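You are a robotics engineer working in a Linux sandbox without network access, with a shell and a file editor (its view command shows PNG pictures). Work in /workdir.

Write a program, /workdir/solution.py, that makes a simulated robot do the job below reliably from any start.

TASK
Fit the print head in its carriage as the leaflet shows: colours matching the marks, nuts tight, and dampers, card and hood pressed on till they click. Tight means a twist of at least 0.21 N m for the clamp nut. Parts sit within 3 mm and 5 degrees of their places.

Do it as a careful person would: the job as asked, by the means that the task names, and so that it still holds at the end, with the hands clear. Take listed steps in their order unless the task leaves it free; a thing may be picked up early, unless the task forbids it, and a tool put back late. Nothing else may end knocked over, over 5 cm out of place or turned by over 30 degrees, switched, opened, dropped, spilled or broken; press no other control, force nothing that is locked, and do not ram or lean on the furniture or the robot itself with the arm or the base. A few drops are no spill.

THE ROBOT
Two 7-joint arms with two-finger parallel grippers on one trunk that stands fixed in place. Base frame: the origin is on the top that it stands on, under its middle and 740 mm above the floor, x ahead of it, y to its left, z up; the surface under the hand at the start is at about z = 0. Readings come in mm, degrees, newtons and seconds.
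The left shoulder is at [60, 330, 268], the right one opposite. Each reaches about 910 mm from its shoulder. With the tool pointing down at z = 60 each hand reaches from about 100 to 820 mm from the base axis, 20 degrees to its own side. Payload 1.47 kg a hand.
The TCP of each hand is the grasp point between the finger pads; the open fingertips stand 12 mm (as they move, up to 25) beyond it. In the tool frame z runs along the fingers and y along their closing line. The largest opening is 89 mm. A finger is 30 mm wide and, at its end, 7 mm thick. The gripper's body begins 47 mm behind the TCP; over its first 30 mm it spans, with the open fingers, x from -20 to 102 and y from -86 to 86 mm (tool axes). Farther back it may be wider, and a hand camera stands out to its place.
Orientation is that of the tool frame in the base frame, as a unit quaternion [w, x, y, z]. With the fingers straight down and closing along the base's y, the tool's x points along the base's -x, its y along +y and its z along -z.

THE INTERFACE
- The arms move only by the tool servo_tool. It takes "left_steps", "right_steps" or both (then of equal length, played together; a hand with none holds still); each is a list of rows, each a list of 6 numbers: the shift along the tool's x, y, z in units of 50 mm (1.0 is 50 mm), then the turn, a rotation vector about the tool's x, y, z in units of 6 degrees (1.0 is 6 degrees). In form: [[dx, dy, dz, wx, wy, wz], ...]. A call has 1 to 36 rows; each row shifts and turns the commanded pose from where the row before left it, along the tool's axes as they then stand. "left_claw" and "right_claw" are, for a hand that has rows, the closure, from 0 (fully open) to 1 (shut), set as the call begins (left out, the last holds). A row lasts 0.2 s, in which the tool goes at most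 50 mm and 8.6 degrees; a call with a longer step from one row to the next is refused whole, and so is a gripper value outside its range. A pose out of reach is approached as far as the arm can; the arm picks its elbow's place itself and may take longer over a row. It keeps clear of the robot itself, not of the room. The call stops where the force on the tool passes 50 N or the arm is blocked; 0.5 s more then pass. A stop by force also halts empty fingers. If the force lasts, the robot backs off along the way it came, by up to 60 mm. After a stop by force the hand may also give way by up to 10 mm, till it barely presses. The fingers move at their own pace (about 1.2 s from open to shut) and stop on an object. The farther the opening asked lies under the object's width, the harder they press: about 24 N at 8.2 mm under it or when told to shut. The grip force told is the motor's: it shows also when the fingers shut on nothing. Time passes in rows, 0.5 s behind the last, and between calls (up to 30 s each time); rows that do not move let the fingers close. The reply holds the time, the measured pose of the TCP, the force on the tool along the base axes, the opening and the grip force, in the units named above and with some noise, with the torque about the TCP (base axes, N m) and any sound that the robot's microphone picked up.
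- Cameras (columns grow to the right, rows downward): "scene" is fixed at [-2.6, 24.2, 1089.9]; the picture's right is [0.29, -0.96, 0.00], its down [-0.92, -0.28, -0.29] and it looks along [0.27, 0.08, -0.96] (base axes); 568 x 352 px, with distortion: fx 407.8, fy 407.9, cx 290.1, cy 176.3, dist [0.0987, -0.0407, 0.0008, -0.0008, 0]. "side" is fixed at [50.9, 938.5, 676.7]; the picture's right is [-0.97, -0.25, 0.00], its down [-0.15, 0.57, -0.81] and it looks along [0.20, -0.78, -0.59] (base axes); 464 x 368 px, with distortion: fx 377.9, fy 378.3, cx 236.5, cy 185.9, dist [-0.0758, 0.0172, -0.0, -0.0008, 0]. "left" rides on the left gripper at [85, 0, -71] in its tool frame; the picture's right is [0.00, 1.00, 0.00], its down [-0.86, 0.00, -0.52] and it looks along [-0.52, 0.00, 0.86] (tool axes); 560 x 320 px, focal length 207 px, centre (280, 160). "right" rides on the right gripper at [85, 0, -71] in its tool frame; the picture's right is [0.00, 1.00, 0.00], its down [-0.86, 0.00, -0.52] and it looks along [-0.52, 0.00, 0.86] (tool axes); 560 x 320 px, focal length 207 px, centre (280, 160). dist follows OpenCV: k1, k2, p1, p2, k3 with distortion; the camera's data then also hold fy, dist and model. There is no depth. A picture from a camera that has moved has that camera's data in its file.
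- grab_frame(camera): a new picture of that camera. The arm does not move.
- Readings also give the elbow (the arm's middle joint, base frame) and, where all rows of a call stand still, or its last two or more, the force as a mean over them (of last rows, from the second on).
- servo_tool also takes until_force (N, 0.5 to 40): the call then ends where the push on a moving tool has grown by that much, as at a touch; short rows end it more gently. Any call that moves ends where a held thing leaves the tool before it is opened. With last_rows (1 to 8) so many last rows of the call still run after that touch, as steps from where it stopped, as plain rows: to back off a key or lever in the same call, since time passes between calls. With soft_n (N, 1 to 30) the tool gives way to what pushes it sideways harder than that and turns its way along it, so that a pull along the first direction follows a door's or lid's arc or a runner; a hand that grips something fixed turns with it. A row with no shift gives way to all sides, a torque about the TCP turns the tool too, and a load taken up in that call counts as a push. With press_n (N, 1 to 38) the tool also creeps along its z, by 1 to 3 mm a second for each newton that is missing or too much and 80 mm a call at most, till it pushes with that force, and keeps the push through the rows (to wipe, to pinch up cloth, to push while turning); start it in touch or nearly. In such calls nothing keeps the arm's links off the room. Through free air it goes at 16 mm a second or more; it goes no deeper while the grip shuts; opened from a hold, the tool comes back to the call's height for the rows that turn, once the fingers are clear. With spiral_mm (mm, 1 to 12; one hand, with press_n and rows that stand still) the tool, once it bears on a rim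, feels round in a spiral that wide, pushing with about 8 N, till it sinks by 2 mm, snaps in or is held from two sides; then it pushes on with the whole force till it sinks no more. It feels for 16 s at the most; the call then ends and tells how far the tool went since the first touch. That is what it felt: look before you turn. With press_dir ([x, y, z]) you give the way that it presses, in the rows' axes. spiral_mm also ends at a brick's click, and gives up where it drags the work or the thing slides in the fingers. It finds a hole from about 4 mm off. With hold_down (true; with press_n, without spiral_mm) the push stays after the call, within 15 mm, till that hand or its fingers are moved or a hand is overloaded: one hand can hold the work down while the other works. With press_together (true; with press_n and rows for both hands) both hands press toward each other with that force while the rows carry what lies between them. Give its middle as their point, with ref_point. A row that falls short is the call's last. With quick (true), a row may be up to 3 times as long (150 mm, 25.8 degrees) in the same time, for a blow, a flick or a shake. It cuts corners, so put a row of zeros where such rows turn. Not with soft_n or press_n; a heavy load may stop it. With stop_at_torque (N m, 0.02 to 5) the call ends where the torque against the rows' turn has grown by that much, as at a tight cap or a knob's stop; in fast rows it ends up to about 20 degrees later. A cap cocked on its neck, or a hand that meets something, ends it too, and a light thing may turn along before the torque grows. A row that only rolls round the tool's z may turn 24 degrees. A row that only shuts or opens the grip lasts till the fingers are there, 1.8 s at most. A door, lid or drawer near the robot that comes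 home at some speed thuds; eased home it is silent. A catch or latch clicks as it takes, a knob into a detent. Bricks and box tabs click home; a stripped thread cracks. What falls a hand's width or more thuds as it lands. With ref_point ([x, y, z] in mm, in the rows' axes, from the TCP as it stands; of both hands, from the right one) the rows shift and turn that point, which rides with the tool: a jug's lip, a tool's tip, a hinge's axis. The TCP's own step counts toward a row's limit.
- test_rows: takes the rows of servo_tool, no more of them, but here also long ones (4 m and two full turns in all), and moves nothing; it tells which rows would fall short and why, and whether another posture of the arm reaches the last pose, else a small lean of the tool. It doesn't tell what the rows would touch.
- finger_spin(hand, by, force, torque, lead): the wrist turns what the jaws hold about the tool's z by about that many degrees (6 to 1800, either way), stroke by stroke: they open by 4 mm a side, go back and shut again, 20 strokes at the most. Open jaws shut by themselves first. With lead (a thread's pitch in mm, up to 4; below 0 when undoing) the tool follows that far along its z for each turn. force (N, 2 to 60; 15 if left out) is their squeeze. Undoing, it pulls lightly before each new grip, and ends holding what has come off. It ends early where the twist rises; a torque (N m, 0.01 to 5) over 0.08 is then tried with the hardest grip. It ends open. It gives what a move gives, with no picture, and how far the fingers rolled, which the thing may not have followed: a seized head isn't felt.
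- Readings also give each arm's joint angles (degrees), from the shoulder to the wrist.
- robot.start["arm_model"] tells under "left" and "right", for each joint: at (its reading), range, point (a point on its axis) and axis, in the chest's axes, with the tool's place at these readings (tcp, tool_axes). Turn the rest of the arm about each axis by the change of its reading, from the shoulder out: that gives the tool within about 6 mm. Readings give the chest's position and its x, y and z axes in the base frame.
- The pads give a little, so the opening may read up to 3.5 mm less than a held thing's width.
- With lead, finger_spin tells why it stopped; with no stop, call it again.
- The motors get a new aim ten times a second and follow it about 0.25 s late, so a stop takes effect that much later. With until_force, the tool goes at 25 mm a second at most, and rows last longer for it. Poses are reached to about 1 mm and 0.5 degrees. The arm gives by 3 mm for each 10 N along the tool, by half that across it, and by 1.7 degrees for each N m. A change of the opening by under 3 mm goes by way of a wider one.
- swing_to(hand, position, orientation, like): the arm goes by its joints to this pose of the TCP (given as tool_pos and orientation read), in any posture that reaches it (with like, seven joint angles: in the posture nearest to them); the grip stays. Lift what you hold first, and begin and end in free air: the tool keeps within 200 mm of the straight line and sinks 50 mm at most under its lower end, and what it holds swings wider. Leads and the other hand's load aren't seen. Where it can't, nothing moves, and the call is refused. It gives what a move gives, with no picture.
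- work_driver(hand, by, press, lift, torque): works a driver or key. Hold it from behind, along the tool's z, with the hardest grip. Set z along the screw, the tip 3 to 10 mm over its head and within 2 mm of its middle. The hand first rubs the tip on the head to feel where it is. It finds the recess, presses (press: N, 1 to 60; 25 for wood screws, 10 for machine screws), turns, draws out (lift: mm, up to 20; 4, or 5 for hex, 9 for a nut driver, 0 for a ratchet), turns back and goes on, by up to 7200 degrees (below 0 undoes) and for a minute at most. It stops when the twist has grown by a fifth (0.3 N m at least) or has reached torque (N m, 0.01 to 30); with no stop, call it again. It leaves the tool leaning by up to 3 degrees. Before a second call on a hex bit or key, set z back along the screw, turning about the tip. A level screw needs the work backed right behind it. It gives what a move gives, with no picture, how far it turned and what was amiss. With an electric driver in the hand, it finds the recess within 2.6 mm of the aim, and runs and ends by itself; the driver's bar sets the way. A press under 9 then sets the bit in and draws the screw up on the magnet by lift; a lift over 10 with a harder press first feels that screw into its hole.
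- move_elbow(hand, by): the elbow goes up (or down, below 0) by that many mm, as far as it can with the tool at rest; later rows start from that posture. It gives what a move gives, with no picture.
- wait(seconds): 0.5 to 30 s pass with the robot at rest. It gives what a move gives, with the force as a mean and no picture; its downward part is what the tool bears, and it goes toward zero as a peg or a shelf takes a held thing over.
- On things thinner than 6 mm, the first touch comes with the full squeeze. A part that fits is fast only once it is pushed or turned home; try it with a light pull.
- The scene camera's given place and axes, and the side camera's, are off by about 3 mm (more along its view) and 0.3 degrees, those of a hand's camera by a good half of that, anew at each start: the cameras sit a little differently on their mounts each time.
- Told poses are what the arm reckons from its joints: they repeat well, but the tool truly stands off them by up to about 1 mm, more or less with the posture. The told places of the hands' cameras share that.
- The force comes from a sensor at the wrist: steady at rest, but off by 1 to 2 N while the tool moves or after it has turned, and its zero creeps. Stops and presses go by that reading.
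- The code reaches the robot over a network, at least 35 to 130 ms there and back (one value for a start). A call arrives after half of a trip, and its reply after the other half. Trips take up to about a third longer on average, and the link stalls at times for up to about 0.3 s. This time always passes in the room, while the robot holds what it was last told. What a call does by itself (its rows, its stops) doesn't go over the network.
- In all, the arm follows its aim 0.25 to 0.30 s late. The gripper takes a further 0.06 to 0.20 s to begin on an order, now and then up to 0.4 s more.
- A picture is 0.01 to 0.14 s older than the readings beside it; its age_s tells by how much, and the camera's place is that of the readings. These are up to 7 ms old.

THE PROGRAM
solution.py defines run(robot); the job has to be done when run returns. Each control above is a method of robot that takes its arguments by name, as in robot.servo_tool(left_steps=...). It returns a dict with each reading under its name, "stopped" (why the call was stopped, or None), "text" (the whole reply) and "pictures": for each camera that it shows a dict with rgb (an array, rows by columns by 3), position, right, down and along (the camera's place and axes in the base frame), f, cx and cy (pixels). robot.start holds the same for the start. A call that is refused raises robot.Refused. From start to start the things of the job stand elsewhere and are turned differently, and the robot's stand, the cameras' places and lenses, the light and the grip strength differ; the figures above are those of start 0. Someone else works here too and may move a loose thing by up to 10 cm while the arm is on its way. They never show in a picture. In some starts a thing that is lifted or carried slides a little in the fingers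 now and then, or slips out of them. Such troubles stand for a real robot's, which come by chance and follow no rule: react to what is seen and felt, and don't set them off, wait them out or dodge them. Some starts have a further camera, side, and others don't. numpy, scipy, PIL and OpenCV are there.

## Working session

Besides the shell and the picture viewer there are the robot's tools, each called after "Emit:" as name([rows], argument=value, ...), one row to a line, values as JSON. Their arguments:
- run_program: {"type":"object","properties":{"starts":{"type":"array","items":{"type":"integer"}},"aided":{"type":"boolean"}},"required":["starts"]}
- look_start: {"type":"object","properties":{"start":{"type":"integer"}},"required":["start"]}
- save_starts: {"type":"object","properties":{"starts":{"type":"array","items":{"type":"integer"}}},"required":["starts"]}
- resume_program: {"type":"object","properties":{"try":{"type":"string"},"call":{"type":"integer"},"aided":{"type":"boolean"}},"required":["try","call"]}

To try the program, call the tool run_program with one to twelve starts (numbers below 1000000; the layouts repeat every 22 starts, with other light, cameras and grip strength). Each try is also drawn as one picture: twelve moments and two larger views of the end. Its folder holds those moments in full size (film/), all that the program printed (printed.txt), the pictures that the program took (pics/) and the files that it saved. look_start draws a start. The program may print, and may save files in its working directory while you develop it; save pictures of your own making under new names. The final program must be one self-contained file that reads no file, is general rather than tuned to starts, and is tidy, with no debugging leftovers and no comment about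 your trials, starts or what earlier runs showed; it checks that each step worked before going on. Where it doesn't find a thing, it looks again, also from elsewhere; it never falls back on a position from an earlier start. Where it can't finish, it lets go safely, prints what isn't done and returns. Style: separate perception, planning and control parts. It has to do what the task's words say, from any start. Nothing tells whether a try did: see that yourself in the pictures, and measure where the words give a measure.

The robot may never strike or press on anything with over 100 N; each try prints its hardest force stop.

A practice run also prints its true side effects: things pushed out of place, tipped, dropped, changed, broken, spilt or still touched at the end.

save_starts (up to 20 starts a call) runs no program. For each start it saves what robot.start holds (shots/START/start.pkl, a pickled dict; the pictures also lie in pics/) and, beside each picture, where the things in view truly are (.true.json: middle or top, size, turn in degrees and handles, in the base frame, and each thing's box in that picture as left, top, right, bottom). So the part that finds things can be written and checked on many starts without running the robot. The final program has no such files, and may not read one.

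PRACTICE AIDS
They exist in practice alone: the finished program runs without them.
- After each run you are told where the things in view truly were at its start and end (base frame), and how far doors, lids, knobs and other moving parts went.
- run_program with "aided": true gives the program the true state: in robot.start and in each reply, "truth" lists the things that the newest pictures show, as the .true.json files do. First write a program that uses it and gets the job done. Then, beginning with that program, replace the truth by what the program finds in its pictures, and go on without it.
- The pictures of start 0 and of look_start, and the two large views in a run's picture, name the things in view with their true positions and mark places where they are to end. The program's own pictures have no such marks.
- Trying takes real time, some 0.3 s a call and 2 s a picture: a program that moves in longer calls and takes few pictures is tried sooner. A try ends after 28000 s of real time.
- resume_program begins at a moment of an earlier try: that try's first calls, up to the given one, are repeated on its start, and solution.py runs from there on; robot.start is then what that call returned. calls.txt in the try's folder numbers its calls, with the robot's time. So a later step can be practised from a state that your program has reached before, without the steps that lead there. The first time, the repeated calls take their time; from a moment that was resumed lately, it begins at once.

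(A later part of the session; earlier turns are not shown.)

Emit:
run_program(starts=[0,1,2,3,4,5,7,9,10,12,18,20])

```text
start 0: the program ran to its end; ended at 930 s after 409 calls; force stops 0; side effects: none; picture: runs/010_start0/film.png
truly, at the start (base frame, mm): print head middle [212.0, 418.0, 17.0], turned 77.0 degrees; clamp frame middle [463.0, 281.0, 7.0], turned -81.0 degrees; clamp nut middle [197.0, 96.0, 10.0], turned -7.0 degrees; clamp nut middle [454.0, -87.0, 10.0], turned 122.0 degrees; black damper middle [252.0, 146.0, 20.0], turned -139.0 degrees; cyan damper middle [498.0, -191.0, 20.0], turned -12.0 degrees; magenta damper middle [444.0, 65.0, 20.0], turned -96.0 degrees; yellow damper middle [147.0, 260.0, 20.0], turned -108.0 degrees; white damper middle [434.0, -251.0, 20.0], turned 48.0 degrees; driver card middle [470.0, -19.0, 23.0], turned 8.0 degrees; damper hood middle [389.0, 517.0, 19.0], turned 92.0 degrees; print head leaflet middle [642.0, 110.0, 133.0], turned -93.0 degrees; peg board middle [365.0, -55.0, 8.0], turned -90.0 degrees
truly, at the end (base frame, mm): print head middle [340.0, 220.0, 33.0], turned -90.0 degrees; clamp frame middle [341.0, 220.0, 47.0], turned -90.0 degrees; clamp nut middle [340.0, 305.0, 58.0], turned -14.0 degrees; clamp nut middle [340.0, 135.0, 58.0], turned 95.0 degrees; black damper middle [340.0, 264.0, 60.0], turned -90.0 degrees; cyan damper middle [340.0, 242.0, 60.0], turned 90.0 degrees; magenta damper middle [340.0, 220.0, 60.0], turned -91.0 degrees; yellow damper middle [340.0, 198.0, 60.0], turned -89.0 degrees; white damper middle [340.0, 176.0, 60.0], turned 90.0 degrees; driver card middle [398.0, 220.0, 39.0], turned -91.0 degrees; damper hood middle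 [341.0, 220.0, 67.0], turned 90.0 degrees; peg board middle [365.0, -55.0, 8.0], turned -90.0 degrees
All parts are fitted.
mishaps 0 real 1038 cpu 69

start 1: the program ran to its end; ended at 977 s after 450 calls; force stops 0; side effects: none; picture: runs/010_start1/film.png
truly, at the start (base frame, mm): print head middle [134.0, -159.0, 17.0], turned -104.0 degrees; clamp frame middle [173.0, 62.0, 7.0], turned -143.0 degrees; clamp nut middle [684.0, -495.0, 10.0], turned 96.0 degrees; clamp nut middle [271.0, -216.0, 10.0], turned 125.0 degrees; black damper middle [461.0, -93.0, 20.0], turned 167.0 degrees; cyan damper middle [419.0, -409.0, 20.0], turned -72.0 degrees; magenta damper middle [533.0, -419.0, 7.0], turned 32.0 degrees; yellow damper middle [568.0, -183.0, 20.0], turned -150.0 degrees; white damper middle [606.0, -290.0, 20.0], turned 41.0 degrees; driver card middle [570.0, -505.0, 23.0], turned -32.0 degrees; damper hood middle [250.0, -19.0, 19.0], turned -155.0 degrees; print head leaflet middle [633.0, -16.0, 133.0], turned -42.0 degrees; peg board middle [571.0, -363.0, 8.0], turned -48.0 degrees
truly, at the end (base frame, mm): print head middle [368.0, -170.0, 33.0], turned -45.0 degrees; clamp frame middle [369.0, -170.0, 47.0], turned 135.0 degrees; clamp nut middle [428.0, -230.0, 58.0], turned 165.0 degrees; clamp nut middle [308.0, -109.0, 58.0], turned 125.0 degrees; black damper middle [337.0, -138.0, 60.0], turned 135.0 degrees; cyan damper middle [353.0, -154.0, 60.0], turned -45.0 degrees; magenta damper middle [368.0, -170.0, 60.0], turned -45.0 degrees; yellow damper middle [384.0, -185.0, 60.0], turned -45.0 degrees; white damper middle [606.0, -289.0, 20.0], turned 42.0 degrees; driver card middle [570.0,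 -505.0, 23.0], turned -32.0 degrees; damper hood middle [250.0, -19.0, 19.0], turned -155.0 degrees
Trying again: something is in the way of the white.
Trying again: something is in the way of the white.
Trying again: something is in the way of the white.
Trying again: something is in the way of the white.
Stopped: the white could not be fitted. Not fitted: white, card, hood.
mishaps 6 real 1065 cpu 71

start 2: the program ran to its end; ended at 1034 s after 465 calls; force stops 0; side effects: none; picture: runs/010_start2/film.png
truly, at the start (base frame, mm): print head middle [132.0, -135.0, 17.0], turned 57.0 degrees; clamp frame middle [181.0, 143.0, 7.0], turned -112.0 degrees; clamp nut middle [763.0, -354.0, 10.0], turned 156.0 degrees; clamp nut middle [323.0, -286.0, 10.0], turned -114.0 degrees; black damper middle [515.0, -286.0, 20.0], turned 136.0 degrees; cyan damper middle [471.0, -111.0, 20.0], turned 38.0 degrees; magenta damper middle [540.0, -310.0, 7.0], turned 46.0 degrees; yellow damper middle [563.0, -295.0, 20.0], turned 46.0 degrees; white damper middle [576.0, -387.0, 15.0], turned 117.0 degrees; driver card middle [549.0, -171.0, 23.0], turned 38.0 degrees; damper hood middle [350.0, 93.0, 19.0], turned -143.0 degrees; print head leaflet middle [658.0, -22.0, 133.0], turned -44.0 degrees; peg board middle [530.0, -429.0, 8.0], turned -63.0 degrees
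truly, at the end (base frame, mm): print head middle [368.0, -170.0, 33.0], turned -45.0 degrees; clamp frame middle [368.0, -170.0, 47.0], turned -45.0 degrees; clamp nut middle [308.0, -109.0, 58.0], turned 126.0 degrees; clamp nut middle [428.0, -230.0, 58.0], turned -152.0 degrees; black damper middle [337.0, -139.0, 60.0], turned 135.0 degrees; cyan damper middle [353.0, -154.0, 60.0], turned -45.0 degrees; magenta damper middle [368.0, -170.0, 60.0], turned -45.0 degrees; yellow damper middle [384.0, -185.0, 60.0], turned 135.0 degrees; white damper middle [399.0, -201.0, 60.0], turned -45.0 degrees; driver card middle [409.0, -128.0, 39.0], turned -45.0 degrees; damper hood middle [368.0, -170.0, 67.0], turned 135.0 degrees
All parts are fitted.
mishaps 0 real 1164 cpu 72

start 3: the program ran to its end; ended at 1056 s after 502 calls; force stops 0; side effects: none; picture: runs/010_start3/film.png
truly, at the start (base frame, mm): print head middle [269.0, 504.0, 17.0], turned 62.0 degrees; clamp frame middle [194.0, 291.0, 7.0], turned 61.0 degrees; clamp nut middle [473.0, 272.0, 10.0], turned 31.0 degrees; clamp nut middle [164.0, 93.0, 10.0], turned -79.0 degrees; black damper middle [227.0, 63.0, 20.0], turned -134.0 degrees; cyan damper middle [489.0, 193.0, 20.0], turned 12.0 degrees; magenta damper middle [248.0, 141.0, 20.0], turned 14.0 degrees; yellow damper middle [283.0, 45.0, 20.0], turned -72.0 degrees; white damper middle [456.0, 39.0, 20.0], turned -102.0 degrees; driver card middle [271.0, -212.0, 23.0], turned 51.0 degrees; damper hood middle [498.0, 420.0, 19.0], turned 123.0 degrees; print head leaflet middle [636.0, 121.0, 133.0], turned -91.0 degrees; peg board middle [365.0, -55.0, 8.0], turned -90.0 degrees
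truly, at the end (base frame, mm): print head middle [340.0, 220.0, 33.0], turned -90.0 degrees; clamp frame middle [340.0, 219.0, 47.0], turned -90.0 degrees; clamp nut middle [340.0, 305.0, 58.0], turned -20.0 degrees; clamp nut middle [340.0, 135.0, 58.0], turned -106.0 degrees; black damper middle [340.0, 264.0, 60.0], turned -90.0 degrees; cyan damper middle [340.0, 242.0, 60.0], turned 90.0 degrees; magenta damper middle [340.0, 220.0, 60.0], turned 90.0 degrees; yellow damper middle [340.0, 198.0, 60.0], turned -91.0 degrees; white damper middle [340.0, 176.0, 60.0], turned -90.0 degrees; driver card middle [398.0, 220.0, 39.0], turned 90.0 degrees; damper hood middle [340.0, 219.0, 67.0], turned 90.0 degrees; peg board middle [365.0, -55.0, 8.0], turned -90.0 degrees
Trying again: the nut 1 is not where it was.
Trying again: something is in the way of the yellow.
Trying again: something is in the way of the yellow.
All parts are fitted.
mishaps 3 real 1182 cpu 67

start 4: the program ran to its end; ended at 949 s after 427 calls; force stops 0; side effects: none; picture: runs/010_start4/film.png
truly, at the start (base frame, mm): print head middle [193.0, 406.0, 17.0], turned 148.0 degrees; clamp frame middle [338.0, 469.0, 7.0], turned -108.0 degrees; clamp nut middle [277.0, -181.0, 10.0], turned -139.0 degrees; clamp nut middle [439.0, 0.0, 10.0], turned -19.0 degrees; black damper middle [382.0, 80.0, 20.0], turned 71.0 degrees; cyan damper middle [179.0, 175.0, 20.0], turned -84.0 degrees; magenta damper middle [194.0, 35.0, 20.0], turned 75.0 degrees; yellow damper middle [469.0, 202.0, 20.0], turned 124.0 degrees; white damper middle [469.0, 63.0, 20.0], turned 169.0 degrees; driver card middle [480.0, -78.0, 23.0], turned -115.0 degrees; damper hood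 middle [542.0, 428.0, 19.0], turned -169.0 degrees; print head leaflet middle [629.0, 53.0, 133.0], turned -91.0 degrees; peg board middle [365.0, -55.0, 8.0], turned -90.0 degrees
truly, at the end (base frame, mm): print head middle [340.0, 220.0, 33.0], turned -90.0 degrees; clamp frame middle [340.0, 219.0, 47.0], turned -90.0 degrees; clamp nut middle [340.0, 135.0, 58.0], turned -130.0 degrees; clamp nut middle [340.0, 305.0, 58.0], turned -37.0 degrees; black damper middle [340.0, 264.0, 60.0], turned 90.0 degrees; cyan damper middle [340.0, 242.0, 60.0], turned -90.0 degrees; magenta damper middle [340.0, 220.0, 60.0], turned 90.0 degrees; yellow damper middle [340.0, 198.0, 60.0], turned 90.0 degrees; white damper middle [340.0, 176.0, 60.0], turned -90.0 degrees; driver card middle [398.0, 220.0, 39.0], turned -90.0 degrees; damper hood middle [340.0, 219.0, 67.0], turned 90.0 degrees; peg board middle [365.0, -55.0, 8.0], turned -90.0 degrees
Trying again: something is in the way of the white.
All parts are fitted.
mishaps 1 real 1035 cpu 62

start 5: the program ran to its end; ended at 973 s after 466 calls; force stops 0; side effects: none; picture: runs/010_start5/film.png
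truly, at the start (base frame, mm): print head middle [107.0, -50.0, 17.0], turned 54.0 degrees; clamp frame middle [251.0, 42.0, 7.0], turned -56.0 degrees; clamp nut middle [296.0, -321.0, 10.0], turned 135.0 degrees; clamp nut middle [605.0, -229.0, 10.0], turned 102.0 degrees; black damper middle [353.0, -294.0, 20.0], turned 46.0 degrees; cyan damper middle [516.0, -164.0, 20.0], turned 62.0 degrees; magenta damper middle [710.0, -301.0, 20.0], turned 30.0 degrees; yellow damper middle [570.0, -177.0, 20.0], turned 170.0 degrees; white damper middle [365.0, -418.0, 20.0], turned 138.0 degrees; driver card middle [272.0, -257.0, 23.0], turned -115.0 degrees; damper hood middle [183.0, -236.0, 19.0], turned -151.0 degrees; print head leaflet middle [676.0, -56.0, 133.0], turned -45.0 degrees; peg board middle [580.0, -346.0, 8.0], turned -45.0 degrees
truly, at the end (base frame, mm): print head middle [368.0, -170.0, 33.0], turned -45.0 degrees; clamp frame middle [368.0, -170.0, 47.0], turned -45.0 degrees; clamp nut middle [428.0, -230.0, 58.0], turned 145.0 degrees; clamp nut middle [308.0, -109.0, 58.0], turned 82.0 degrees; black damper middle [337.0, -139.0, 60.0], turned 135.0 degrees; cyan damper middle [353.0, -154.0, 60.0], turned 135.0 degrees; magenta damper middle [368.0, -170.0, 60.0], turned 135.0 degrees; yellow damper middle [384.0, -185.0, 60.0], turned 135.0 degrees; white damper middle [399.0, -201.0, 60.0], turned 135.0 degrees; driver card middle [409.0, -128.0, 39.0], turned -45.0 degrees; damper hood middle [183.0, -236.0, 19.0], turned -151.0 degrees
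Trying again: swing_to was refused: it found no way there; nothing moved.
Trying again: swing_to was refused: it found no way there; nothing moved.
Trying again: swing_to was refused: it found no way there; nothing moved.
Trying again: swing_to was refused: it found no way there; nothing moved.
Stopped: the hood could not be fitted. Not fitted: hood.
mishaps 10 real 1010 cpu 72

start 7: the program ran to its end; ended at 1255 s after 631 calls; force stops 0; side effects: none; picture: runs/010_start7/film.png
truly, at the start (base frame, mm): print head middle [220.0, 384.0, 17.0], turned 53.0 degrees; clamp frame middle [255.0, 622.0, 7.0], turned 112.0 degrees; clamp nut middle [213.0, 247.0, 10.0], turned 111.0 degrees; clamp nut middle [233.0, 193.0, 10.0], turned 25.0 degrees; black damper middle [230.0, 61.0, 20.0], turned 167.0 degrees; cyan damper middle [453.0, 379.0, 20.0], turned 116.0 degrees; magenta damper middle [511.0, -211.0, 20.0], turned 97.0 degrees; yellow damper middle [453.0, 95.0, 7.0], turned 161.0 degrees; white damper middle [485.0, 75.0, 20.0], turned -103.0 degrees; driver card middle [181.0, 100.0, 23.0], turned -128.0 degrees; damper hood middle [468.0, 481.0, 19.0], turned -60.0 degrees; peg board middle [365.0, -55.0, 8.0], turned -90.0 degrees; print head leaflet middle [638.0, 96.0, 133.0], turned -86.0 degrees
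truly, at the end (base frame, mm): print head middle [340.0, 220.0, 33.0], turned -90.0 degrees; clamp frame middle [341.0, 220.0, 47.0], turned 90.0 degrees; clamp nut middle [340.0, 305.0, 58.0], turned 15.0 degrees; clamp nut middle [340.0, 135.0, 58.0], turned 12.0 degrees; black damper middle [340.0, 264.0, 60.0], turned -90.0 degrees; cyan damper middle [340.0, 242.0, 60.0], turned 90.0 degrees; magenta damper middle [340.0, 220.0, 60.0], turned 90.0 degrees; yellow damper middle [340.0, 198.0, 60.0], turned 90.0 degrees; white damper middle [340.0, 176.0, 60.0], turned -90.0 degrees; driver card middle [398.0, 220.0, 39.0], turned -89.0 degrees; damper hood middle [341.0, 220.0, 67.0], turned -90.0 degrees; peg board middle [365.0, -55.0, 8.0], turned -90.0 degrees
Trying again: the head has left the fingers.
Trying again: a swing was stopped: stopped (left hand): the held thing left the tool; the commanded pose is now the measured one.
Trying again: the fingers met something on the way to the frame.
Trying again: something is in the way of the cyan.
Trying again: something is in the way of the cyan.
Trying again: a swing was stopped: stopped (right hand): the held thing left the tool; the commanded pose is now the measured one.
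Trying again: something is in the way of the yellow.
All parts are fitted.
mishaps 8 real 1407 cpu 84

start 9: the program ran to its end; ended at 950 s after 417 calls; force stops 0; side effects: none; picture: runs/010_start9/film.png
truly, at the start (base frame, mm): print head middle [156.0, 207.0, 17.0], turned 114.0 degrees; clamp frame middle [269.0, 473.0, 7.0], turned -17.0 degrees; clamp nut middle [443.0, 6.0, 10.0], turned 33.0 degrees; clamp nut middle [250.0, 184.0, 10.0], turned 99.0 degrees; black damper middle [241.0, 92.0, 20.0], turned -57.0 degrees; cyan damper middle [450.0, 313.0, 20.0], turned -160.0 degrees; magenta damper middle [445.0, -107.0, 20.0], turned 69.0 degrees; yellow damper middle [182.0, 25.0, 20.0], turned 55.0 degrees; white damper middle [491.0, 242.0, 20.0], turned 105.0 degrees; driver card middle [505.0, -171.0, 23.0], turned 68.0 degrees; damper hood middle [512.0, 459.0, 19.0], turned -23.0 degrees; print head leaflet middle [638.0, 70.0, 133.0], turned -89.0 degrees; peg board middle [365.0, -55.0, 8.0], turned -90.0 degrees
truly, at the end (base frame, mm): print head middle [340.0, 220.0, 33.0], turned -90.0 degrees; clamp frame middle [341.0, 220.0, 47.0], turned -90.0 degrees; clamp nut middle [340.0, 305.0, 58.0], turned 68.0 degrees; clamp nut middle [340.0, 135.0, 58.0], turned 109.0 degrees; black damper middle [341.0, 264.0, 60.0], turned -89.0 degrees; cyan damper middle [341.0, 242.0, 60.0], turned -90.0 degrees; magenta damper middle [340.0, 220.0, 60.0], turned 91.0 degrees; yellow damper middle [340.0, 198.0, 60.0], turned 91.0 degrees; white damper middle [340.0, 176.0, 60.0], turned 90.0 degrees; driver card middle [398.0, 220.0, 39.0], turned 90.0 degrees; damper hood middle [341.0, 220.0, 67.0], turned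 -90.0 degrees; peg board middle [365.0, -55.0, 8.0], turned -90.0 degrees
Trying again: something is in the way of the magenta.
All parts are fitted.
mishaps 1 real 1010 cpu 62

start 10: the program ran to its end; ended at 1276 s after 623 calls; force stops 0; side effects: none; picture: runs/010_start10/film.png
truly, at the start (base frame, mm): print head middle [195.0, 382.0, 17.0], turned -154.0 degrees; clamp frame middle [352.0, 478.0, 7.0], turned -84.0 degrees; clamp nut middle [504.0, -84.0, 10.0], turned 121.0 degrees; clamp nut middle [184.0, 218.0, 10.0], turned -91.0 degrees; black damper middle [152.0, 89.0, 20.0], turned -50.0 degrees; cyan damper middle [136.0, 164.0, 20.0], turned 143.0 degrees; magenta damper middle [162.0, -128.0, 20.0], turned 32.0 degrees; yellow damper middle [463.0, 94.0, 20.0], turned -18.0 degrees; white damper middle [483.0, 249.0, 20.0], turned 100.0 degrees; driver card middle [476.0, -163.0, 23.0], turned -47.0 degrees; damper hood middle [517.0, 518.0, 19.0], turned -140.0 degrees; peg board middle [365.0, -55.0, 8.0], turned -90.0 degrees; print head leaflet middle [658.0, 101.0, 133.0], turned -92.0 degrees
truly, at the end (base frame, mm): print head middle [340.0, 220.0, 33.0], turned -90.0 degrees; clamp frame middle [340.0, 220.0, 47.0], turned -90.0 degrees; clamp nut middle [340.0, 135.0, 58.0], turned 6.0 degrees; clamp nut middle [340.0, 305.0, 58.0], turned 173.0 degrees; black damper middle [340.0, 264.0, 60.0], turned -90.0 degrees; cyan damper middle [340.0, 242.0, 60.0], turned 90.0 degrees; magenta damper middle [340.0, 220.0, 60.0], turned 89.0 degrees; yellow damper middle [340.0, 198.0, 60.0], turned -92.0 degrees; white damper middle [340.0, 176.0, 60.0], turned 89.0 degrees; driver card middle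 [398.0, 220.0, 39.0], turned -90.0 degrees; damper hood middle [340.0, 220.0, 67.0], turned 90.0 degrees; peg board middle [365.0, -55.0, 8.0], turned -90.0 degrees
Trying again: the head is crooked in the fingers.
Trying again: the nut 2 is not fast.
Trying again: something is in the way of the magenta.
Trying again: something is in the way of the magenta.
Trying again: something is in the way of the yellow.
Trying again: something is in the way of the white.
Trying again: something is in the way of the white.
All parts are fitted.
mishaps 7 real 1421 cpu 85

start 12: the program ran to its end; ended at 923 s after 416 calls; force stops 0; side effects: none; picture: runs/010_start12/film.png
truly, at the start (base frame, mm): print head middle [115.0, 169.0, 17.0], turned 95.0 degrees; clamp frame middle [280.0, 484.0, 7.0], turned -113.0 degrees; clamp nut middle [461.0, -201.0, 10.0], turned -32.0 degrees; clamp nut middle [418.0, 92.0, 10.0], turned -2.0 degrees; black damper middle [296.0, -296.0, 20.0], turned 13.0 degrees; cyan damper middle [219.0, 298.0, 20.0], turned 141.0 degrees; magenta damper middle [112.0, -156.0, 20.0], turned 104.0 degrees; yellow damper middle [453.0, 45.0, 20.0], turned 161.0 degrees; white damper middle [180.0, 102.0, 20.0], turned -157.0 degrees; driver card middle [246.0, -114.0, 23.0], turned 95.0 degrees; damper hood middle [398.0, 486.0, 19.0], turned -94.0 degrees; print head leaflet middle [586.0, 150.0, 133.0], turned -90.0 degrees; peg board middle [315.0, -105.0, 8.0], turned -90.0 degrees
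truly, at the end (base frame, mm): print head middle [290.0, 170.0, 33.0], turned -90.0 degrees; clamp frame middle [291.0, 170.0, 47.0], turned 90.0 degrees; clamp nut middle [290.0, 255.0, 58.0], turned -3.0 degrees; clamp nut middle [290.0, 85.0, 58.0], turned -67.0 degrees; black damper middle [290.0, 214.0, 60.0], turned 90.0 degrees; cyan damper middle [290.0, 192.0, 60.0], turned 90.0 degrees; magenta damper middle [290.0, 170.0, 60.0], turned 90.0 degrees; yellow damper middle [290.0, 148.0, 60.0], turned -90.0 degrees; white damper middle [290.0, 126.0, 60.0], turned -90.0 degrees; driver card middle [348.0, 170.0, 39.0], turned 90.0 degrees; damper hood middle [291.0, 170.0, 67.0], turned -90.0 degrees
All parts are fitted.
mishaps 2 real 1024 cpu 65

start 18: the program ran to its end; ended at 1108 s after 542 calls; force stops 0; side effects: none; picture: runs/010_start18/film.png
truly, at the start (base frame, mm): print head middle [269.0, 456.0, 17.0], turned 22.0 degrees; clamp frame middle [424.0, 201.0, 7.0], turned -108.0 degrees; clamp nut middle [279.0, 364.0, 10.0], turned -9.0 degrees; clamp nut middle [405.0, 15.0, 10.0], turned -143.0 degrees; black damper middle [493.0, -139.0, 20.0], turned -170.0 degrees; cyan damper middle [196.0, 256.0, 20.0], turned -114.0 degrees; magenta damper middle [461.0, -292.0, 20.0], turned -142.0 degrees; yellow damper middle [357.0, -303.0, 20.0], turned 3.0 degrees; white damper middle [176.0, 82.0, 20.0], turned 58.0 degrees; driver card middle [211.0, -288.0, 23.0], turned -78.0 degrees; damper hood middle [475.0, 437.0, 19.0], turned 171.0 degrees; print head leaflet middle [606.0, 115.0, 133.0], turned -91.0 degrees; peg board middle [315.0, -105.0, 8.0], turned -90.0 degrees
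truly, at the end (base frame, mm): print head middle [290.0, 170.0, 33.0], turned -90.0 degrees; clamp frame middle [291.0, 169.0, 47.0], turned -90.0 degrees; clamp nut middle [290.0, 255.0, 58.0], turned -51.0 degrees; clamp nut middle [290.0, 85.0, 58.0], turned -166.0 degrees; black damper middle [290.0, 214.0, 60.0], turned -90.0 degrees; cyan damper middle [290.0, 192.0, 60.0], turned 90.0 degrees; magenta damper middle [290.0, 170.0, 60.0], turned -90.0 degrees; yellow damper middle [290.0, 148.0, 60.0], turned 90.0 degrees; white damper middle [290.0, 126.0, 60.0], turned 90.0 degrees; driver card middle [348.0, 170.0, 39.0], turned -90.0 degrees; damper hood middle [291.0, 169.0, 67.0], turned 90.0 degrees; peg board middle [315.0, -105.0, 8.0], turned -90.0 degrees
Trying again: the fingers missed the nut 2.
Trying again: a swing was stopped: stopped (right hand): the held thing left the tool; the commanded pose is now the measured one.
Trying again: something is in the way of the yellow.
Trying again: swing_to was refused: it found no way there; nothing moved.
Trying again: something is in the way of the hood.
All parts are fitted.
mishaps 5 real 1234 cpu 81

start 20: the program ran to its end; ended at 166 s after 126 calls; force stops 0; side effects: none; picture: runs/010_start20/film.png
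truly, at the start (base frame, mm): print head middle [98.0, -199.0, 17.0], turned 106.0 degrees; clamp frame middle [191.0, 168.0, 7.0], turned 116.0 degrees; clamp nut middle [351.0, -300.0, 10.0], turned -21.0 degrees; clamp nut middle [587.0, -504.0, 10.0], turned 117.0 degrees; black damper middle [529.0, -123.0, 20.0], turned 153.0 degrees; cyan damper middle [271.0, -222.0, 20.0], turned -18.0 degrees; magenta damper middle [459.0, -100.0, 20.0], turned 92.0 degrees; yellow damper middle [765.0, -304.0, 20.0], turned -70.0 degrees; white damper middle [585.0, -222.0, 20.0], turned 166.0 degrees; driver card middle [299.0, -400.0, 23.0], turned -50.0 degrees; damper hood middle [169.0, -69.0, 19.0], turned 7.0 degrees; print head leaflet middle [592.0, 57.0, 133.0], turned -44.0 degrees; peg board middle [580.0, -346.0, 8.0], turned -45.0 degrees
truly, at the end (base frame, mm): print head middle [98.0, -199.0, 17.0], turned 106.0 degrees; clamp frame middle [191.0, 168.0, 7.0], turned 116.0 degrees; clamp nut middle [351.0, -300.0, 10.0], turned -21.0 degrees; clamp nut middle [587.0, -504.0, 10.0], turned 117.0 degrees; black damper middle [529.0, -123.0, 20.0], turned 153.0 degrees; cyan damper middle [271.0, -222.0, 20.0], turned -18.0 degrees; magenta damper middle [459.0, -100.0, 20.0], turned 92.0 degrees; yellow damper middle [765.0, -304.0, 20.0], turned -70.0 degrees; white damper middle [585.0, -222.0, 20.0], turned 166.0 degrees; driver card middle [299.0, -400.0, 23.0], turned -50.0 degrees; damper hood middle [169.0, -69.0, 19.0], turned 7.0 degrees; peg board middle [580.0, -346.0, 8.0], turned -45.0 degrees
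Trying again: swing_to was refused: it found no way there; nothing moved.
Trying again: swing_to was refused: it found no way there; nothing moved.
Trying again: swing_to was refused: it found no way there; nothing moved.
Trying again: swing_to was refused: it found no way there; nothing moved.
Stopped: the head could not be fitted. Not fitted: head, frame, nut 1, nut 2, black, cyan, magenta, yellow, white, card, hood.
mishaps 8 real 242 cpu 34
```

```bash
cd /workdir && grep -n -B9 -A3 "something is in the way" runs/010_start1/trace.txt | cut -c1-230 | head -60; echo; grep -h -B1 "something is in the way" runs/010_start*/trace.txt | grep servo | cut -c1-200
```

```text
567-  #342 servo r {'until_force': 5.0} t816 p(399.0,-200.5,101.5) F(-0.3,-0.3,-0.2) op30.0  H=19.2 held(0.2,-0.0,42.3)(-0.0,0.2,-0.0)
568-  = line_up  (399.1,-200.1,82.3)(0.1,-0.2,45.0) 
569-  #344 pic right
570-  = judged  (399.2,-200.7,79.1)y134.8t0.1 L-0.60 S0.40 M0.00 
571-  = judged  (399.2,-200.7,79.8)y134.8t0.1 L-0.59 S0.43 M0.00 
572-  = judged  (400.7,-202.2,81.8)y134.8t1.9 L-0.60 S0.52 M0.00 
573-  = slid white None 
574-  = carriage_in white (368.2,-169.7,-0.0)(-0.0,0.0,44.9) 
575-  #345 servo r {'until_force': 5.0} t819 p(399.4,-200.3,100.2) F(-0.5,-0.1,0.5) op30.0  stopped in row 2 (right hand): TOUCH H=17.9 held(0.2,-0.0,42.3)(-0.0,0.2,-0.0)
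576:  !! line_up Mishap something is in the way of the white
577- > put_back 
578-  #346 servo r {'until_force': 15.0} t821 p(399.6,-200.4,138.6) F(-0.1,0.1,-0.2) op30.0  H=56.3 held(0.2,-0.0,42.3)(-0.0,0.2,-0.0)
579-  #347 swing r  t824 p(606.3,-289.8,102.1) F(0.0,0.5,-0.5) op30.0 q(0,23,4,108,-2,49,144)
--
625-  #374 servo r {'until_force': 5.0} t863 p(399.0,-200.4,100.8) F(-0.7,-0.4,2.0) op30.0  H=19.5 held(-0.1,0.0,41.3)(-0.0,0.1,-0.0)
626-  = line_up  (399.0,-200.2,81.3)(0.0,0.1,-45.0) 
627-  #376 pic right
628-  = judged  (399.1,-200.6,79.2)y135.0t0.2 L-0.32 S0.33 M0.00 
629-  = judged  (399.1,-200.6,78.7)y135.0t0.2 L-0.32 S0.36 M0.00 
630-  = judged  (398.2,-199.7,80.9)y135.0t3.3 L-0.33 S0.37 M0.00 
631-  = slid white None 
632-  = carriage_in white (367.9,-169.2,-0.1)(0.0,0.0,-45.0) 
633-  #377 servo r {'until_force': 5.0} t866 p(399.1,-200.4,100.5) F(-0.4,-0.7,1.4) op30.0  stopped in row 2 (right hand): TOUCH H=19.2 held(-0.1,0.0,41.3)(-0.0,0.1,-0.0)
634:  !! line_up Mishap something is in the way of the white
635- > put_back 
636-  #378 servo r {'until_force': 15.0} t868 p(398.6,-200.4,137.3) F(0.0,0.1,-0.4) op30.0  H=56.0 held(-0.1,0.0,41.3)(-0.0,0.1,-0.0)
637-  #379 swing r  t870 p(606.4,-289.8,101.3) F(-0.3,-0.4,0.0) op30.0 q(9,23,-5,108,3,48,-40)
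--
684-  #406 servo r {'until_force': 5.0} t910 p(398.2,-200.1,100.9) F(0.1,0.3,0.6) op30.0  H=19.1 held(0.7,0.0,41.8)(-0.0,0.1,-0.0)
685-  = line_up  (398.3,-199.7,81.8)(-0.0,-0.1,-45.0) 
686-  #408 pic right
687-  = judged  (398.9,-200.6,79.1)y135.2t0.0 L-0.63 S0.42 M0.00 
688-  = judged  (398.9,-200.6,79.6)y135.2t0.0 L-0.62 S0.45 M0.00 
689-  = judged  (399.7,-201.5,80.9)y135.2t1.7 L-0.63 S0.50 M0.00 
690-  = slid white None 
691-  = carriage_in white (368.3,-169.6,-0.0)(-0.0,0.0,44.9) 
692-  #409 servo r {'until_force': 5.0} t913 p(398.4,-200.0,100.9) F(-0.9,-0.3,1.5) op30.0  stopped in row 2 (right hand): TOUCH H=19.1 held(0.7,0.0,41.8)(-0.0,0.1,-0.0)
693:  !! line_up Mishap something is in the way of the white
694- > put_back 
695-  #410 servo r {'until_force': 15.0} t915 p(398.2,-199.9,137.2) F(-0.1,-0.1,-0.2) op30.0  H=55.4 held(0.7,0.0,41.8)(-0.0,0.1,-0.0)
696-  #411 swing r  t918 p(605.9,-290.2,101.8) F(0.0,0.2,-0.5) op30.0 q(0,23,4,108,-2,49,144)
--
742-  #438 servo r {'until_force': 5.0} t957 p(398.9,-200.5,102.0) F(-0.3,0.0,-0.2) op30.0  H=19.7 held(0.4,0.0,42.3)(-0.0,0.0,-0.0)
743-  = line_up  (399.0,-200.2,82.3)(0.0,0.0,-45.0) 
744-  #440 pic right
745-  = judged  (399.3,-200.6,79.6)y135.2t0.2 L-0.61 S0.40 M0.00 
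746-  = judged  (399.3,-200.7,80.4)y135.2t0.2 L-0.60 S0.44 M0.00 
747-  = judged  (400.7,-202.0,82.2)y135.2t1.7 L-0.61 S0.51 M0.00 
748-  = slid white None 
749-  = carriage_in white (368.4,-169.4,-0.0)(-0.0,0.0,44.9) 
750-  #441 servo r {'until_force': 5.0} t960 p(399.2,-200.4,100.5) F(-0.4,-0.4,0.6) op30.0  stopped in row 2 (right hand): TOUCH H=18.2 held(0.4,0.0,42.3)(-0.0,0.0,-0.0)
751:  !! line_up Mishap something is in the way of the white
752- > put_back 
753-  #442 servo r {'until_force': 15.0} t962 p(399.4,-200.4,137.4) F(0.0,0.0,0.0) op30.0  H=55.1 held(0.4,0.0,42.3)(-0.0,0.0,-0.0)
754-  #443 swing r  t964 p(607.0,-289.3,101.6) F(-0.2,0.2,-0.2) op30.0 q(0,23,4,108,-2,49,144)

  #345 servo r {'until_force': 5.0} t819 p(399.4,-200.3,100.2) F(-0.5,-0.1,0.5) op30.0  stopped in row 2 (right hand): TOUCH H=17.9 held(0.2,-0.0,42.3)(-0.0,0.2,-0.0)
  #377 servo r {'until_force': 5.0} t866 p(399.1,-200.4,100.5) F(-0.4,-0.7,1.4) op30.0  stopped in row 2 (right hand): TOUCH H=19.2 held(-0.1,0.0,41.3)(-0.0,0.1,-0.0)
  #409 servo r {'until_force': 5.0} t913 p(398.4,-200.0,100.9) F(-0.9,-0.3,1.5) op30.0  stopped in row 2 (right hand): TOUCH H=19.1 held(0.7,0.0,41.8)(-0.0,0.1,-0.0)
  #441 servo r {'until_force': 5.0} t960 p(399.2,-200.4,100.5) F(-0.4,-0.4,0.6) op30.0  stopped in row 2 (right hand): TOUCH H=18.2 held(0.4,0.0,42.3)(-0.0,0.0,-0.0)
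  #331 servo l {'until_force': 5.0} t851 p(340.9,220.6,100.7) F(0.0,0.2,0.9) op30.0  stopped in row 2 (left hand): TOUCH H=19.1 held(0.5,0.0,41.6)(-0.0,0.1,-0.0)
  #363 servo l {'until_force': 5.0} t898 p(341.0,219.8,100.7) F(-0.2,-0.2,-0.2) op30.0  stopped in row 2 (left hand): TOUCH H=18.5 held(0.4,0.1,42.2)(0.0,-0.1,-0.0)
  #425 servo l {'until_force': 5.0} t988 p(340.9,198.3,99.7) F(0.4,0.1,-0.3) op30.0  heard: pop stopped in row 2 (left hand): TOUCH H=17.9 held(0.4,-0.1,41.8)(-0.0,-0.2,-0.0)
  #487 servo l {'until_force': 5.0} t1076 p(340.9,176.2,100.2) F(-0.1,0.4,-0.3) op30.0  stopped in row 2 (left hand): TOUCH H=18.4 held(0.2,0.0,41.8)(-0.0,0.1,0.0)
  #519 servo l {'until_force': 5.0} t1122 p(340.5,176.7,100.4) F(-0.3,0.2,-0.4) op30.0  heard: pop stopped in row 2 (left hand): TOUCH H=18.4 held(-0.2,-0.0,42.0)(-0.0,0.1,-0.0)
  #347 servo r {'until_force': 5.0} t816 p(290.1,148.8,100.0) F(0.1,-0.7,0.8) op30.0  stopped in row 2 (right hand): TOUCH H=18.0 held(-0.3,-0.2,42.0)(0.0,0.0,0.0)
  #502 servo l {'until_force': 5.0} t1046 p(289.3,169.5,108.3) F(0.2,0.3,-0.3) op48.8  stopped in row 8 (left hand): TOUCH H=27.0 held(0.5,0.1,33.3)(0.0,0.0,-0.1)
  #331 servo l {'until_force': 5.0} t796 p(340.8,197.6,100.8) F(-0.3,-0.1,1.4) op29.9  heard: snap stopped in row 2 (left hand): TOUCH H=18.7 held(0.5,-0.2,42.1)(0.0,-0.0,-0.0)
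  #365 servo l {'until_force': 5.0} t845 p(340.5,198.0,100.2) F(0.1,0.1,-0.3) op29.9  heard: pop stopped in row 2 (left hand): TOUCH H=18.5 held(0.3,-0.0,41.7)(0.0,0.1,-0.0)
  #320 servo l {'until_force': 5.0} t785 p(340.0,177.2,101.0) F(-0.4,0.5,0.7) op30.0  stopped in row 2 (left hand): TOUCH H=19.2 held(1.6,0.1,41.8)(0.0,0.0,-0.0)
  #285 servo l {'until_force': 5.0} t725 p(340.2,243.0,100.6) F(-0.3,0.2,0.7) op30.0  stopped in row 2 (left hand): TOUCH H=18.8 held(0.6,0.2,41.8)(-0.0,0.0,0.0)
  #317 servo l {'until_force': 5.0} t774 p(340.3,242.6,100.7) F(-0.3,0.1,0.4) op30.0  stopped in row 2 (left hand): TOUCH H=18.7 held(0.9,0.1,42.0)(-0.0,0.1,0.0)
  #495 servo r {'until_force': 5.0} t1049 p(341.4,198.5,100.6) F(0.2,0.1,0.4) op30.0  stopped in row 2 (right hand): TOUCH H=18.8 held(-0.3,0.1,41.8)(0.0,-0.2,0.0)
  #249 servo r {'until_force': 5.0} t693 p(340.5,220.6,99.6) F(-0.3,-0.4,0.7) op29.9  stopped in row 2 (right hand): TOUCH H=17.9 held(-0.5,0.2,41.7)(-0.0,-0.0,0.0)
```

```bash
cd /workdir && sed -n '/> fit cyan/,/> fit magenta/p;/> fit card/,$p' runs/010_start0/trace.txt | cut -c1-220
```

```text
> fit cyan
 > locate cyan
  #195 swing l  t595 p(170.4,521.4,314.7) F(0.3,-0.2,-0.2) op40.4 q(-61,-52,0,143,0,89,-50)
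  #196 swing r  t597 p(489.1,-176.7,120.4) F(-0.2,-0.7,0.0) op26.0 q(17,6,3,129,0,45,-100)
  #197 servo r {'right_claw': 0.0} t599 p(489.2,-176.4,120.2) F(-0.4,-0.5,-0.4) op88.4 
  #199 pic right
  #200 swing r  t603 p(514.8,-183.1,120.3) F(-0.7,-1.1,0.0) op88.4 q(21,10,-3,124,1,46,-13)
  #202 pic right
  = judged  (498.2,-191.4,19.7)y168.4t0.2 L0.74 S0.87 M0.77 
  = judged  (498.2,-191.3,19.8)y168.4t0.0 L0.74 S0.87 M0.77 
  = examine cyan (498.2,-191.3,19.9)y168.4t0.0 L0.74 S0.87 M0.77 
 = next_move cyan plan[cyan right c2.9 lean0/0 g(0.0,0.0,41.7) op46/42] 
 > take 
  #203 servo r {'right_claw': 0.48} t607 p(514.6,-183.1,120.2) F(-0.7,-0.8,0.1) op45.6 
  #204 swing r  t608 p(497.9,-191.6,102.1) F(-0.6,-0.9,-0.2) op45.6 q(24,8,-6,129,2,42,28)
  #206 pic right
  = judged  (498.8,-191.3,19.8)y168.3t0.0 L0.70 S0.83 M0.74 
  = follow cyan (498.8,-191.3,19.8)y168.3t0.0 
  #208 servo r {'until_force': 5.0} t613 p(497.8,-191.1,41.6) F(-0.2,0.1,0.2) op45.6 
  #209 servo r {'right_claw': 1.0} t614 p(497.8,-191.0,41.9) F(-0.2,0.2,0.6) op30.0 
  #211 pic right
  = judged  (498.8,-191.1,19.9)y168.5t0.2 L0.43 S0.50 M0.48 
 #212 servo r {'until_force': 15.0} t619 p(498.2,-191.5,98.4) F(0.0,-0.1,-0.3) op30.0  H=16.5 held(1.0,-0.0,41.9)(-0.0,0.1,0.0)
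 #213 swing r  t620 p(497.8,-191.1,134.0) F(0.1,0.0,0.0) op30.0 q(24,5,-6,128,1,47,28)
 #214 swing r  t623 p(341.4,241.2,138.5) F(0.3,0.2,-0.6) op30.0 q(66,38,-4,79,3,64,-28)
 = bring  None 
 > insert 
  #216 pic right
  = judged  (341.2,242.2,116.1)y-90.1t0.2 L0.43 S0.55 M0.51 
  = judged  (341.2,242.2,116.0)y-90.1t0.2 L0.44 S0.57 M0.52 
  = judged  (341.2,242.0,115.8)y-90.1t0.6 L0.44 S0.57 M0.52 
  = slid cyan None 
  = carriage_in cyan (340.8,220.3,0.0)(0.0,-0.0,-0.1) 
  #217 servo r {'until_force': 5.0} t627 p(340.9,241.4,101.0) F(0.3,-0.2,0.3) op30.0  H=19.1 held(1.0,-0.0,41.9)(-0.0,0.1,0.0)
  = line_up  (340.9,241.3,81.9)(-0.0,-0.1,-0.1) 
  #219 pic right
  = judged  (341.0,242.3,78.8)y-90.1t0.2 L0.19 S0.22 M0.21 
  = judged  (341.0,242.3,78.7)y-90.1t0.2 L0.19 S0.23 M0.21 
  = judged  (341.0,242.4,79.0)y-90.1t0.4 L0.19 S0.22 M0.21 
  = slid cyan None 
  = carriage_in cyan (340.5,220.5,-0.0)(0.0,-0.0,0.0) 
  #220 servo r {'until_force': 5.0} t630 p(340.7,241.1,95.2) F(0.0,0.3,0.0) op30.0  H=13.3 held(1.0,-0.0,41.9)(-0.0,0.1,0.0)
  = line_up  (340.6,241.5,81.9)(-0.0,-0.1,0.0) 
  #221 servo r {'until_force': 5.0} t633 p(340.8,241.5,82.0) F(-0.1,-0.2,0.7) op30.0  heard: snap stopped in row 10 (right hand): TOUCH H=0.1 held(1.0,-0.0,41.9)(-0.0,0.1,0.0)
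 > finish 
  #222 servo r {'until_force': 12} t635 p(340.8,241.6,82.0) F(-0.5,-0.7,0.9) op30.0  stopped in row 6 (right hand): TOUCH H=0.1 held(1.0,-0.0,41.9)(-0.0,0.1,0.0)
  = click_home  True 
  #223 servo r {'right_claw': 0.53} t636 p(340.9,241.6,81.9) F(-0.2,0.0,0.1) op42.0 
  #224 servo r {'until_force': 15.0} t639 p(340.7,241.3,142.1) F(0.3,-0.1,0.1) op42.0 
  #226 pic right
  = judged  (340.8,242.2,59.9)y-89.9t0.0 L0.43 S0.41 M0.41 
  = follow cyan (340.8,242.2,59.9)y-89.9t0.0 
 = advance cyan None [3s]
> fit magenta
> fit card
 > locate card
  #345 swing r  t829 p(479.2,-1.7,122.7) F(-0.1,-0.3,0.1) op42.0 q(41,19,-3,111,2,50,-23)
  #346 servo r {'right_claw': 0.0} t831 p(479.7,-3.0,122.7) F(-0.3,0.1,0.1) op88.8 
  #348 pic right
  #349 swing r  t835 p(454.1,-10.1,123.6) F(0.4,0.4,-0.1) op88.8 q(41,14,-2,117,1,48,-112)
  #351 pic right
  = judged  (470.2,-19.8,21.7)y-171.9t1.2 L0.69 S0.63 M0.62 
  = judged  (470.0,-19.5,23.0)y-171.2t0.0 L0.66 S0.59 M0.59 
  = examine card (470.0,-19.5,23.0)y-171.2t0.0 L0.66 S0.59 M0.59 
 = next_move card plan[card right c1.9 lean0/0 g(0.0,0.0,52.1) op28/24] 
 > take 
  #352 servo r {'right_claw': 0.69} t839 p(454.2,-10.1,123.4) F(0.2,0.7,-0.3) op28.4 
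  #353 swing r  t840 p(469.7,-19.2,111.9) F(0.5,0.7,-0.1) op28.4 q(38,17,-1,116,0,48,-152)
  #355 pic right
  = judged  (470.1,-19.7,23.0)y-171.5t0.0 L0.74 S0.69 M0.66 
  = follow card (470.1,-19.7,23.0)y-171.5t0.0 
  #357 servo r {'until_force': 5.0} t845 p(470.1,-19.7,51.6) F(0.3,0.4,0.1) op28.4 
  #358 servo r {'right_claw': 1.0} t846 p(469.9,-19.8,52.8) F(0.3,0.5,0.2) op12.0 
  #360 pic right
  = judged  (469.7,-19.9,23.0)y-171.2t0.1 L0.18 S0.56 M0.38 
 #361 servo r {'until_force': 15.0} t851 p(470.3,-19.1,109.4) F(-0.4,-0.2,-0.2) op12.0  H=40.6 held(0.0,-0.0,52.8)(0.0,-0.2,-0.0)
 #362 swing r  t854 p(398.4,220.4,124.7) F(-0.7,-0.9,0.2) op12.0 q(59,40,-1,77,1,63,-32)
 = bring  None 
 > insert 
  #364 pic right
  = judged  (398.0,220.5,94.3)y90.2t0.3 L0.15 S0.25 M0.21 
  = judged  (398.0,220.5,93.2)y90.2t0.3 L0.17 S0.29 M0.25 
  = judged  (398.0,219.6,92.5)y90.2t0.2 L0.18 S0.32 M0.26 
  = slid card None 
  = carriage_in card (341.0,219.9,-0.0)(0.0,-0.0,-0.2) 
  #365 servo r {'until_force': 5.0} t858 p(399.2,219.7,85.9) F(-0.1,0.3,-0.4) op12.0  H=17.1 held(0.0,-0.0,52.8)(0.0,-0.2,-0.0)
  = line_up  (399.0,219.5,68.8)(-0.0,-0.2,-0.2) 
  #367 pic right
  = judged  (399.1,220.0,56.0)y89.8t0.1 L0.07 S0.37 M0.22 
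  = judged  (399.1,220.0,54.8)y89.8t0.1 L0.10 S0.44 M0.26 
  = judged  (399.1,219.2,54.1)y89.8t0.3 L0.11 S0.46 M0.28 
  = slid card None 
  = carriage_in card (340.6,220.5,0.0)(0.0,-0.0,-0.1) 
  #368 servo r {'until_force': 5.0} t861 p(398.7,220.5,79.4) F(0.1,0.1,0.2) op12.0  H=10.6 held(0.0,-0.0,52.8)(0.0,-0.2,-0.0)
  = line_up  (398.6,220.1,68.8)(-0.0,-0.2,-0.1) 
  #369 servo r {'until_force': 5.0} t863 p(399.0,219.6,73.9) F(0.5,0.0,0.2) op12.0  stopped in row 6 (right hand): TOUCH H=5.1 held(0.0,-0.0,52.8)(0.0,-0.2,-0.0)
  #370 servo r {'press_n': 8, 'spiral_mm': 4} t867 p(399.0,219.7,70.1) F(-0.1,-0.7,0.3) op12.0  the right tool went since the first touch: [-0.1, -0.1, -3.6] heard: snap stopped in row 1 (right hand): it sank and bears a
  #371 servo r {'until_force': 5.0} t868 p(398.9,219.8,70.0) F(0.1,0.0,0.1) op12.0  stopped in row 3 (right hand): TOUCH H=1.2 held(0.0,-0.0,52.8)(0.0,-0.2,-0.0)
 > finish 
  #372 servo r {'until_force': 12} t870 p(399.0,219.8,68.9) F(-0.1,-0.4,0.4) op12.0  stopped in row 7 (right hand): TOUCH H=0.1 held(0.0,-0.0,52.8)(0.0,-0.2,-0.0)
  = click_home  True 
  #373 servo r {'right_claw': 0.73} t872 p(399.1,219.8,68.8) F(0.2,0.1,-0.1) op24.0 
  #374 servo r {'until_force': 15.0} t875 p(398.7,219.7,129.1) F(-0.2,0.0,-0.3) op24.0 
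  #376 pic right
  = judged  (398.4,219.5,39.0)y88.3t0.0 L0.69 S0.53 M0.55 
  = follow card (398.4,219.5,39.0)y88.3t0.0 
 = advance card None [2s]
> fit hood
 > locate hood
  #377 swing r  t879 p(489.0,-90.1,287.7) F(-0.2,-0.1,0.1) op24.0 q(31,3,-1,104,0,74,-31)
  #378 swing r  t881 p(361.0,-328.8,327.2) F(-0.2,-0.3,-0.1) op24.0 q(0,-35,-0,132,-0,83,-31)
  #379 swing l  t883 p(408.8,518.1,118.0) F(0.3,0.1,-0.2) op40.0 q(-26,-4,-2,141,-0,43,-28)
  #380 servo l {'left_claw': 0.0} t885 p(409.4,518.3,118.8) F(0.2,0.3,-0.1) op88.8 
  #382 pic left
  #383 swing l  t889 p(391.3,500.1,118.7) F(0.0,0.4,-0.2) op88.8 q(-19,-9,-8,146,-2,42,-116)
  #385 pic left
  = judged  (389.5,516.6,19.5)y-88.1t1.3 L0.67 S0.71 M0.67 
  = judged  (389.0,516.7,19.0)y-88.1t0.0 L0.68 S0.72 M0.68 
  = examine hood (389.0,516.7,19.0)y-88.1t0.0 L0.68 S0.72 M0.68 
 = next_move hood plan[hood left c1.6 lean0/0 g(0.0,0.0,32.8) op65/61] 
 > take 
  #386 servo l {'left_claw': 0.27} t892 p(391.6,500.0,119.6) F(-0.2,0.2,-0.4) op64.8 
  #387 swing l  t896 p(389.1,516.9,92.8) F(0.1,0.2,-0.2) op64.8 q(-52,-4,22,146,2,38,61)
  #389 pic left
  = judged  (388.9,517.1,19.0)y-88.0t0.0 L0.69 S0.61 M0.61 
  = follow hood (388.9,517.1,19.0)y-88.0t0.0 
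  #391 servo l {'until_force': 5.0} t901 p(388.8,516.6,33.6) F(-0.1,0.4,0.3) op64.8 
  #392 servo l {'left_claw': 1.0} t903 p(388.7,516.5,33.5) F(0.1,0.3,0.2) op48.8 
  #394 pic left
  = judged  (388.6,517.5,19.0)y-88.2t0.2 L0.60 S0.51 M0.54 
 #395 servo l {'until_force': 15.0} t907 p(389.7,516.5,89.7) F(-0.2,-0.3,-0.7) op48.8  H=8.2 held(0.9,-0.0,33.5)(0.0,0.2,-0.1)
 #396 swing l  t910 p(339.9,219.7,137.1) F(0.2,0.1,-0.4) op48.8 q(23,-26,-2,158,-1,48,112)
 = bring  None 
 > insert 
  #398 pic left
  = judged  (339.8,220.9,122.4)y-89.9t0.3 L0.11 S0.70 M0.37 
  = judged  (339.9,220.8,123.3)y-89.9t0.3 L0.10 S0.72 M0.38 
  = judged  (339.9,221.1,123.2)y-89.9t0.5 L0.10 S0.78 M0.39 
  = slid hood None 
  = carriage_in hood (339.8,220.7,0.0)(0.0,-0.0,0.1) 
  #399 servo l {'until_force': 5.0} t914 p(339.9,219.7,96.1) F(0.1,-0.1,-0.6) op48.8  H=14.6 held(0.9,-0.0,33.5)(0.0,0.2,-0.1)
  = line_up  (339.9,219.7,81.5)(0.0,-0.2,0.0) 
  #401 pic left
  = judged  (339.8,220.7,81.7)y-89.9t0.3 L0.05 S0.52 M0.23 
  = judged  (339.8,220.6,81.1)y-89.9t0.3 L0.06 S0.50 M0.24 
  = judged  (339.8,220.8,81.6)y-89.9t1.1 L0.05 S0.56 M0.26 
  = slid hood None 
  = carriage_in hood (339.6,220.7,-0.0)(0.0,-0.0,0.2) 
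  #402 servo l {'until_force': 5.0} t918 p(339.7,220.0,89.9) F(-0.3,0.2,-0.6) op48.8  H=8.4 held(0.9,-0.0,33.5)(0.0,0.2,-0.1)
  = line_up  (339.6,219.7,81.5)(0.0,-0.2,0.2) 
  #403 servo l {'until_force': 5.0} t920 p(340.5,219.8,81.6) F(1.6,-0.7,-2.5) op48.8  heard: snap stopped in row 7 (left hand): TOUCH H=0.1 held(0.9,-0.0,33.5)(0.0,0.2,-0.1)
 > finish 
  #404 servo l {'until_force': 12} t922 p(340.5,219.8,81.6) F(-0.4,0.2,0.8) op48.8  stopped in row 6 (left hand): TOUCH H=0.1 held(0.9,-0.0,33.5)(0.0,0.2,-0.1)
  = click_home  True 
  #405 servo l {'left_claw': 0.31} t923 p(340.5,219.8,81.5) F(-0.1,0.0,0.0) op60.8 
  #406 servo l {'until_force': 15.0} t926 p(340.2,219.7,141.4) F(-0.2,-0.2,-0.3) op60.8 
  #408 pic left
  = judged  (340.4,220.3,67.0)y-89.8t0.0 L0.06 S0.57 M0.28 
  = follow hood None 
 = advance hood None [4s]
#409 swing l  t930 p(-50.5,138.5,314.9) F(0.1,0.0,-0.4) op60.8 q(114,-52,3,143,3,89,108)
```

```bash
cd /workdir && for k in 0 1 2 3 4 5 7 9 10 12 18; do echo -n "$k: "; grep -E "^> fit|heard" runs/010_start$k/trace.txt | sed -E 's/^> fit (.*)/|\1/; s/^ *(#[0-9]+) (\w+) .*heard: ([a-z, ]*[a-z])( stopped| H=| *$).*/\1\2:\3/; s/ stopped.*//; s/servo//' | tr '\n' ' '; echo; done
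```

```text
0: |head |frame |nut 1 |nut 2 |black #189:snap |cyan #221:snap |magenta #251:snap |yellow #309:snap, pop |white #339:snap |card #370:snap |hood #403:snap 
1: |head |frame |nut 1 |nut 2 |black #197:snap |cyan #227:snap |magenta #287:snap, pop |yellow #316:snap |white 
2: |head |frame |nut 1 |nut 2 |black #193:snap |cyan #224:snap, pop |magenta #279:snap #281:pop |yellow #342:snap |white #397:snap, pop |card #427:snap |hood #459:snap 
3: |head |frame |nut 1 |nut 2 |black #241:snap |cyan #271:snap |magenta #301:pop, snap #303:pop |yellow #331:snap #365:pop #400:snap |white #430:snap, pop |card #462:snap |hood #495:snap 
4: |head |frame |nut 1 |nut 2 |black #196:snap |cyan #228:snap |magenta #259:snap |yellow #292:snap |white #353:snap |card #386:snap |hood #421:snap 
5: |head |frame |nut 1 |nut 2 |black #212:snap |cyan #243:snap |magenta #272:snap |yellow #302:snap |white #333:snap, pop |card #364:snap |hood 
7: |head |frame |nut 1 |nut 2 |black #256:snap |cyan #350:snap |magenta #410:snap |yellow #532:snap |white #562:snap |card #594:snap |hood #625:snap 
9: |head |frame |nut 1 |nut 2 |black #189:snap |cyan #219:snap |magenta #282:snap |yellow #313:snap |white #344:snap |card #378:snap |hood #410:snap 
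10: |head |frame |nut 1 |nut 2 |black #261:snap |cyan #302:snap, pop |magenta #396:snap, pop |yellow #425:pop #457:snap #458:snap, pop |white #519:pop #552:snap |card #584:snap |hood #616:snap 
12: |head |frame |nut 1 |nut 2 |black #197:snap |cyan #231:snap |magenta #280:snap |yellow #310:snap |white #340:pop, snap |card #376:snap |hood #409:snap 
18: |head |frame |nut 1 |nut 2 |black #209:snap |cyan #255:snap |magenta #286:snap |yellow #381:snap |white #415:snap |card #476:snap |hood #536:snap 
```

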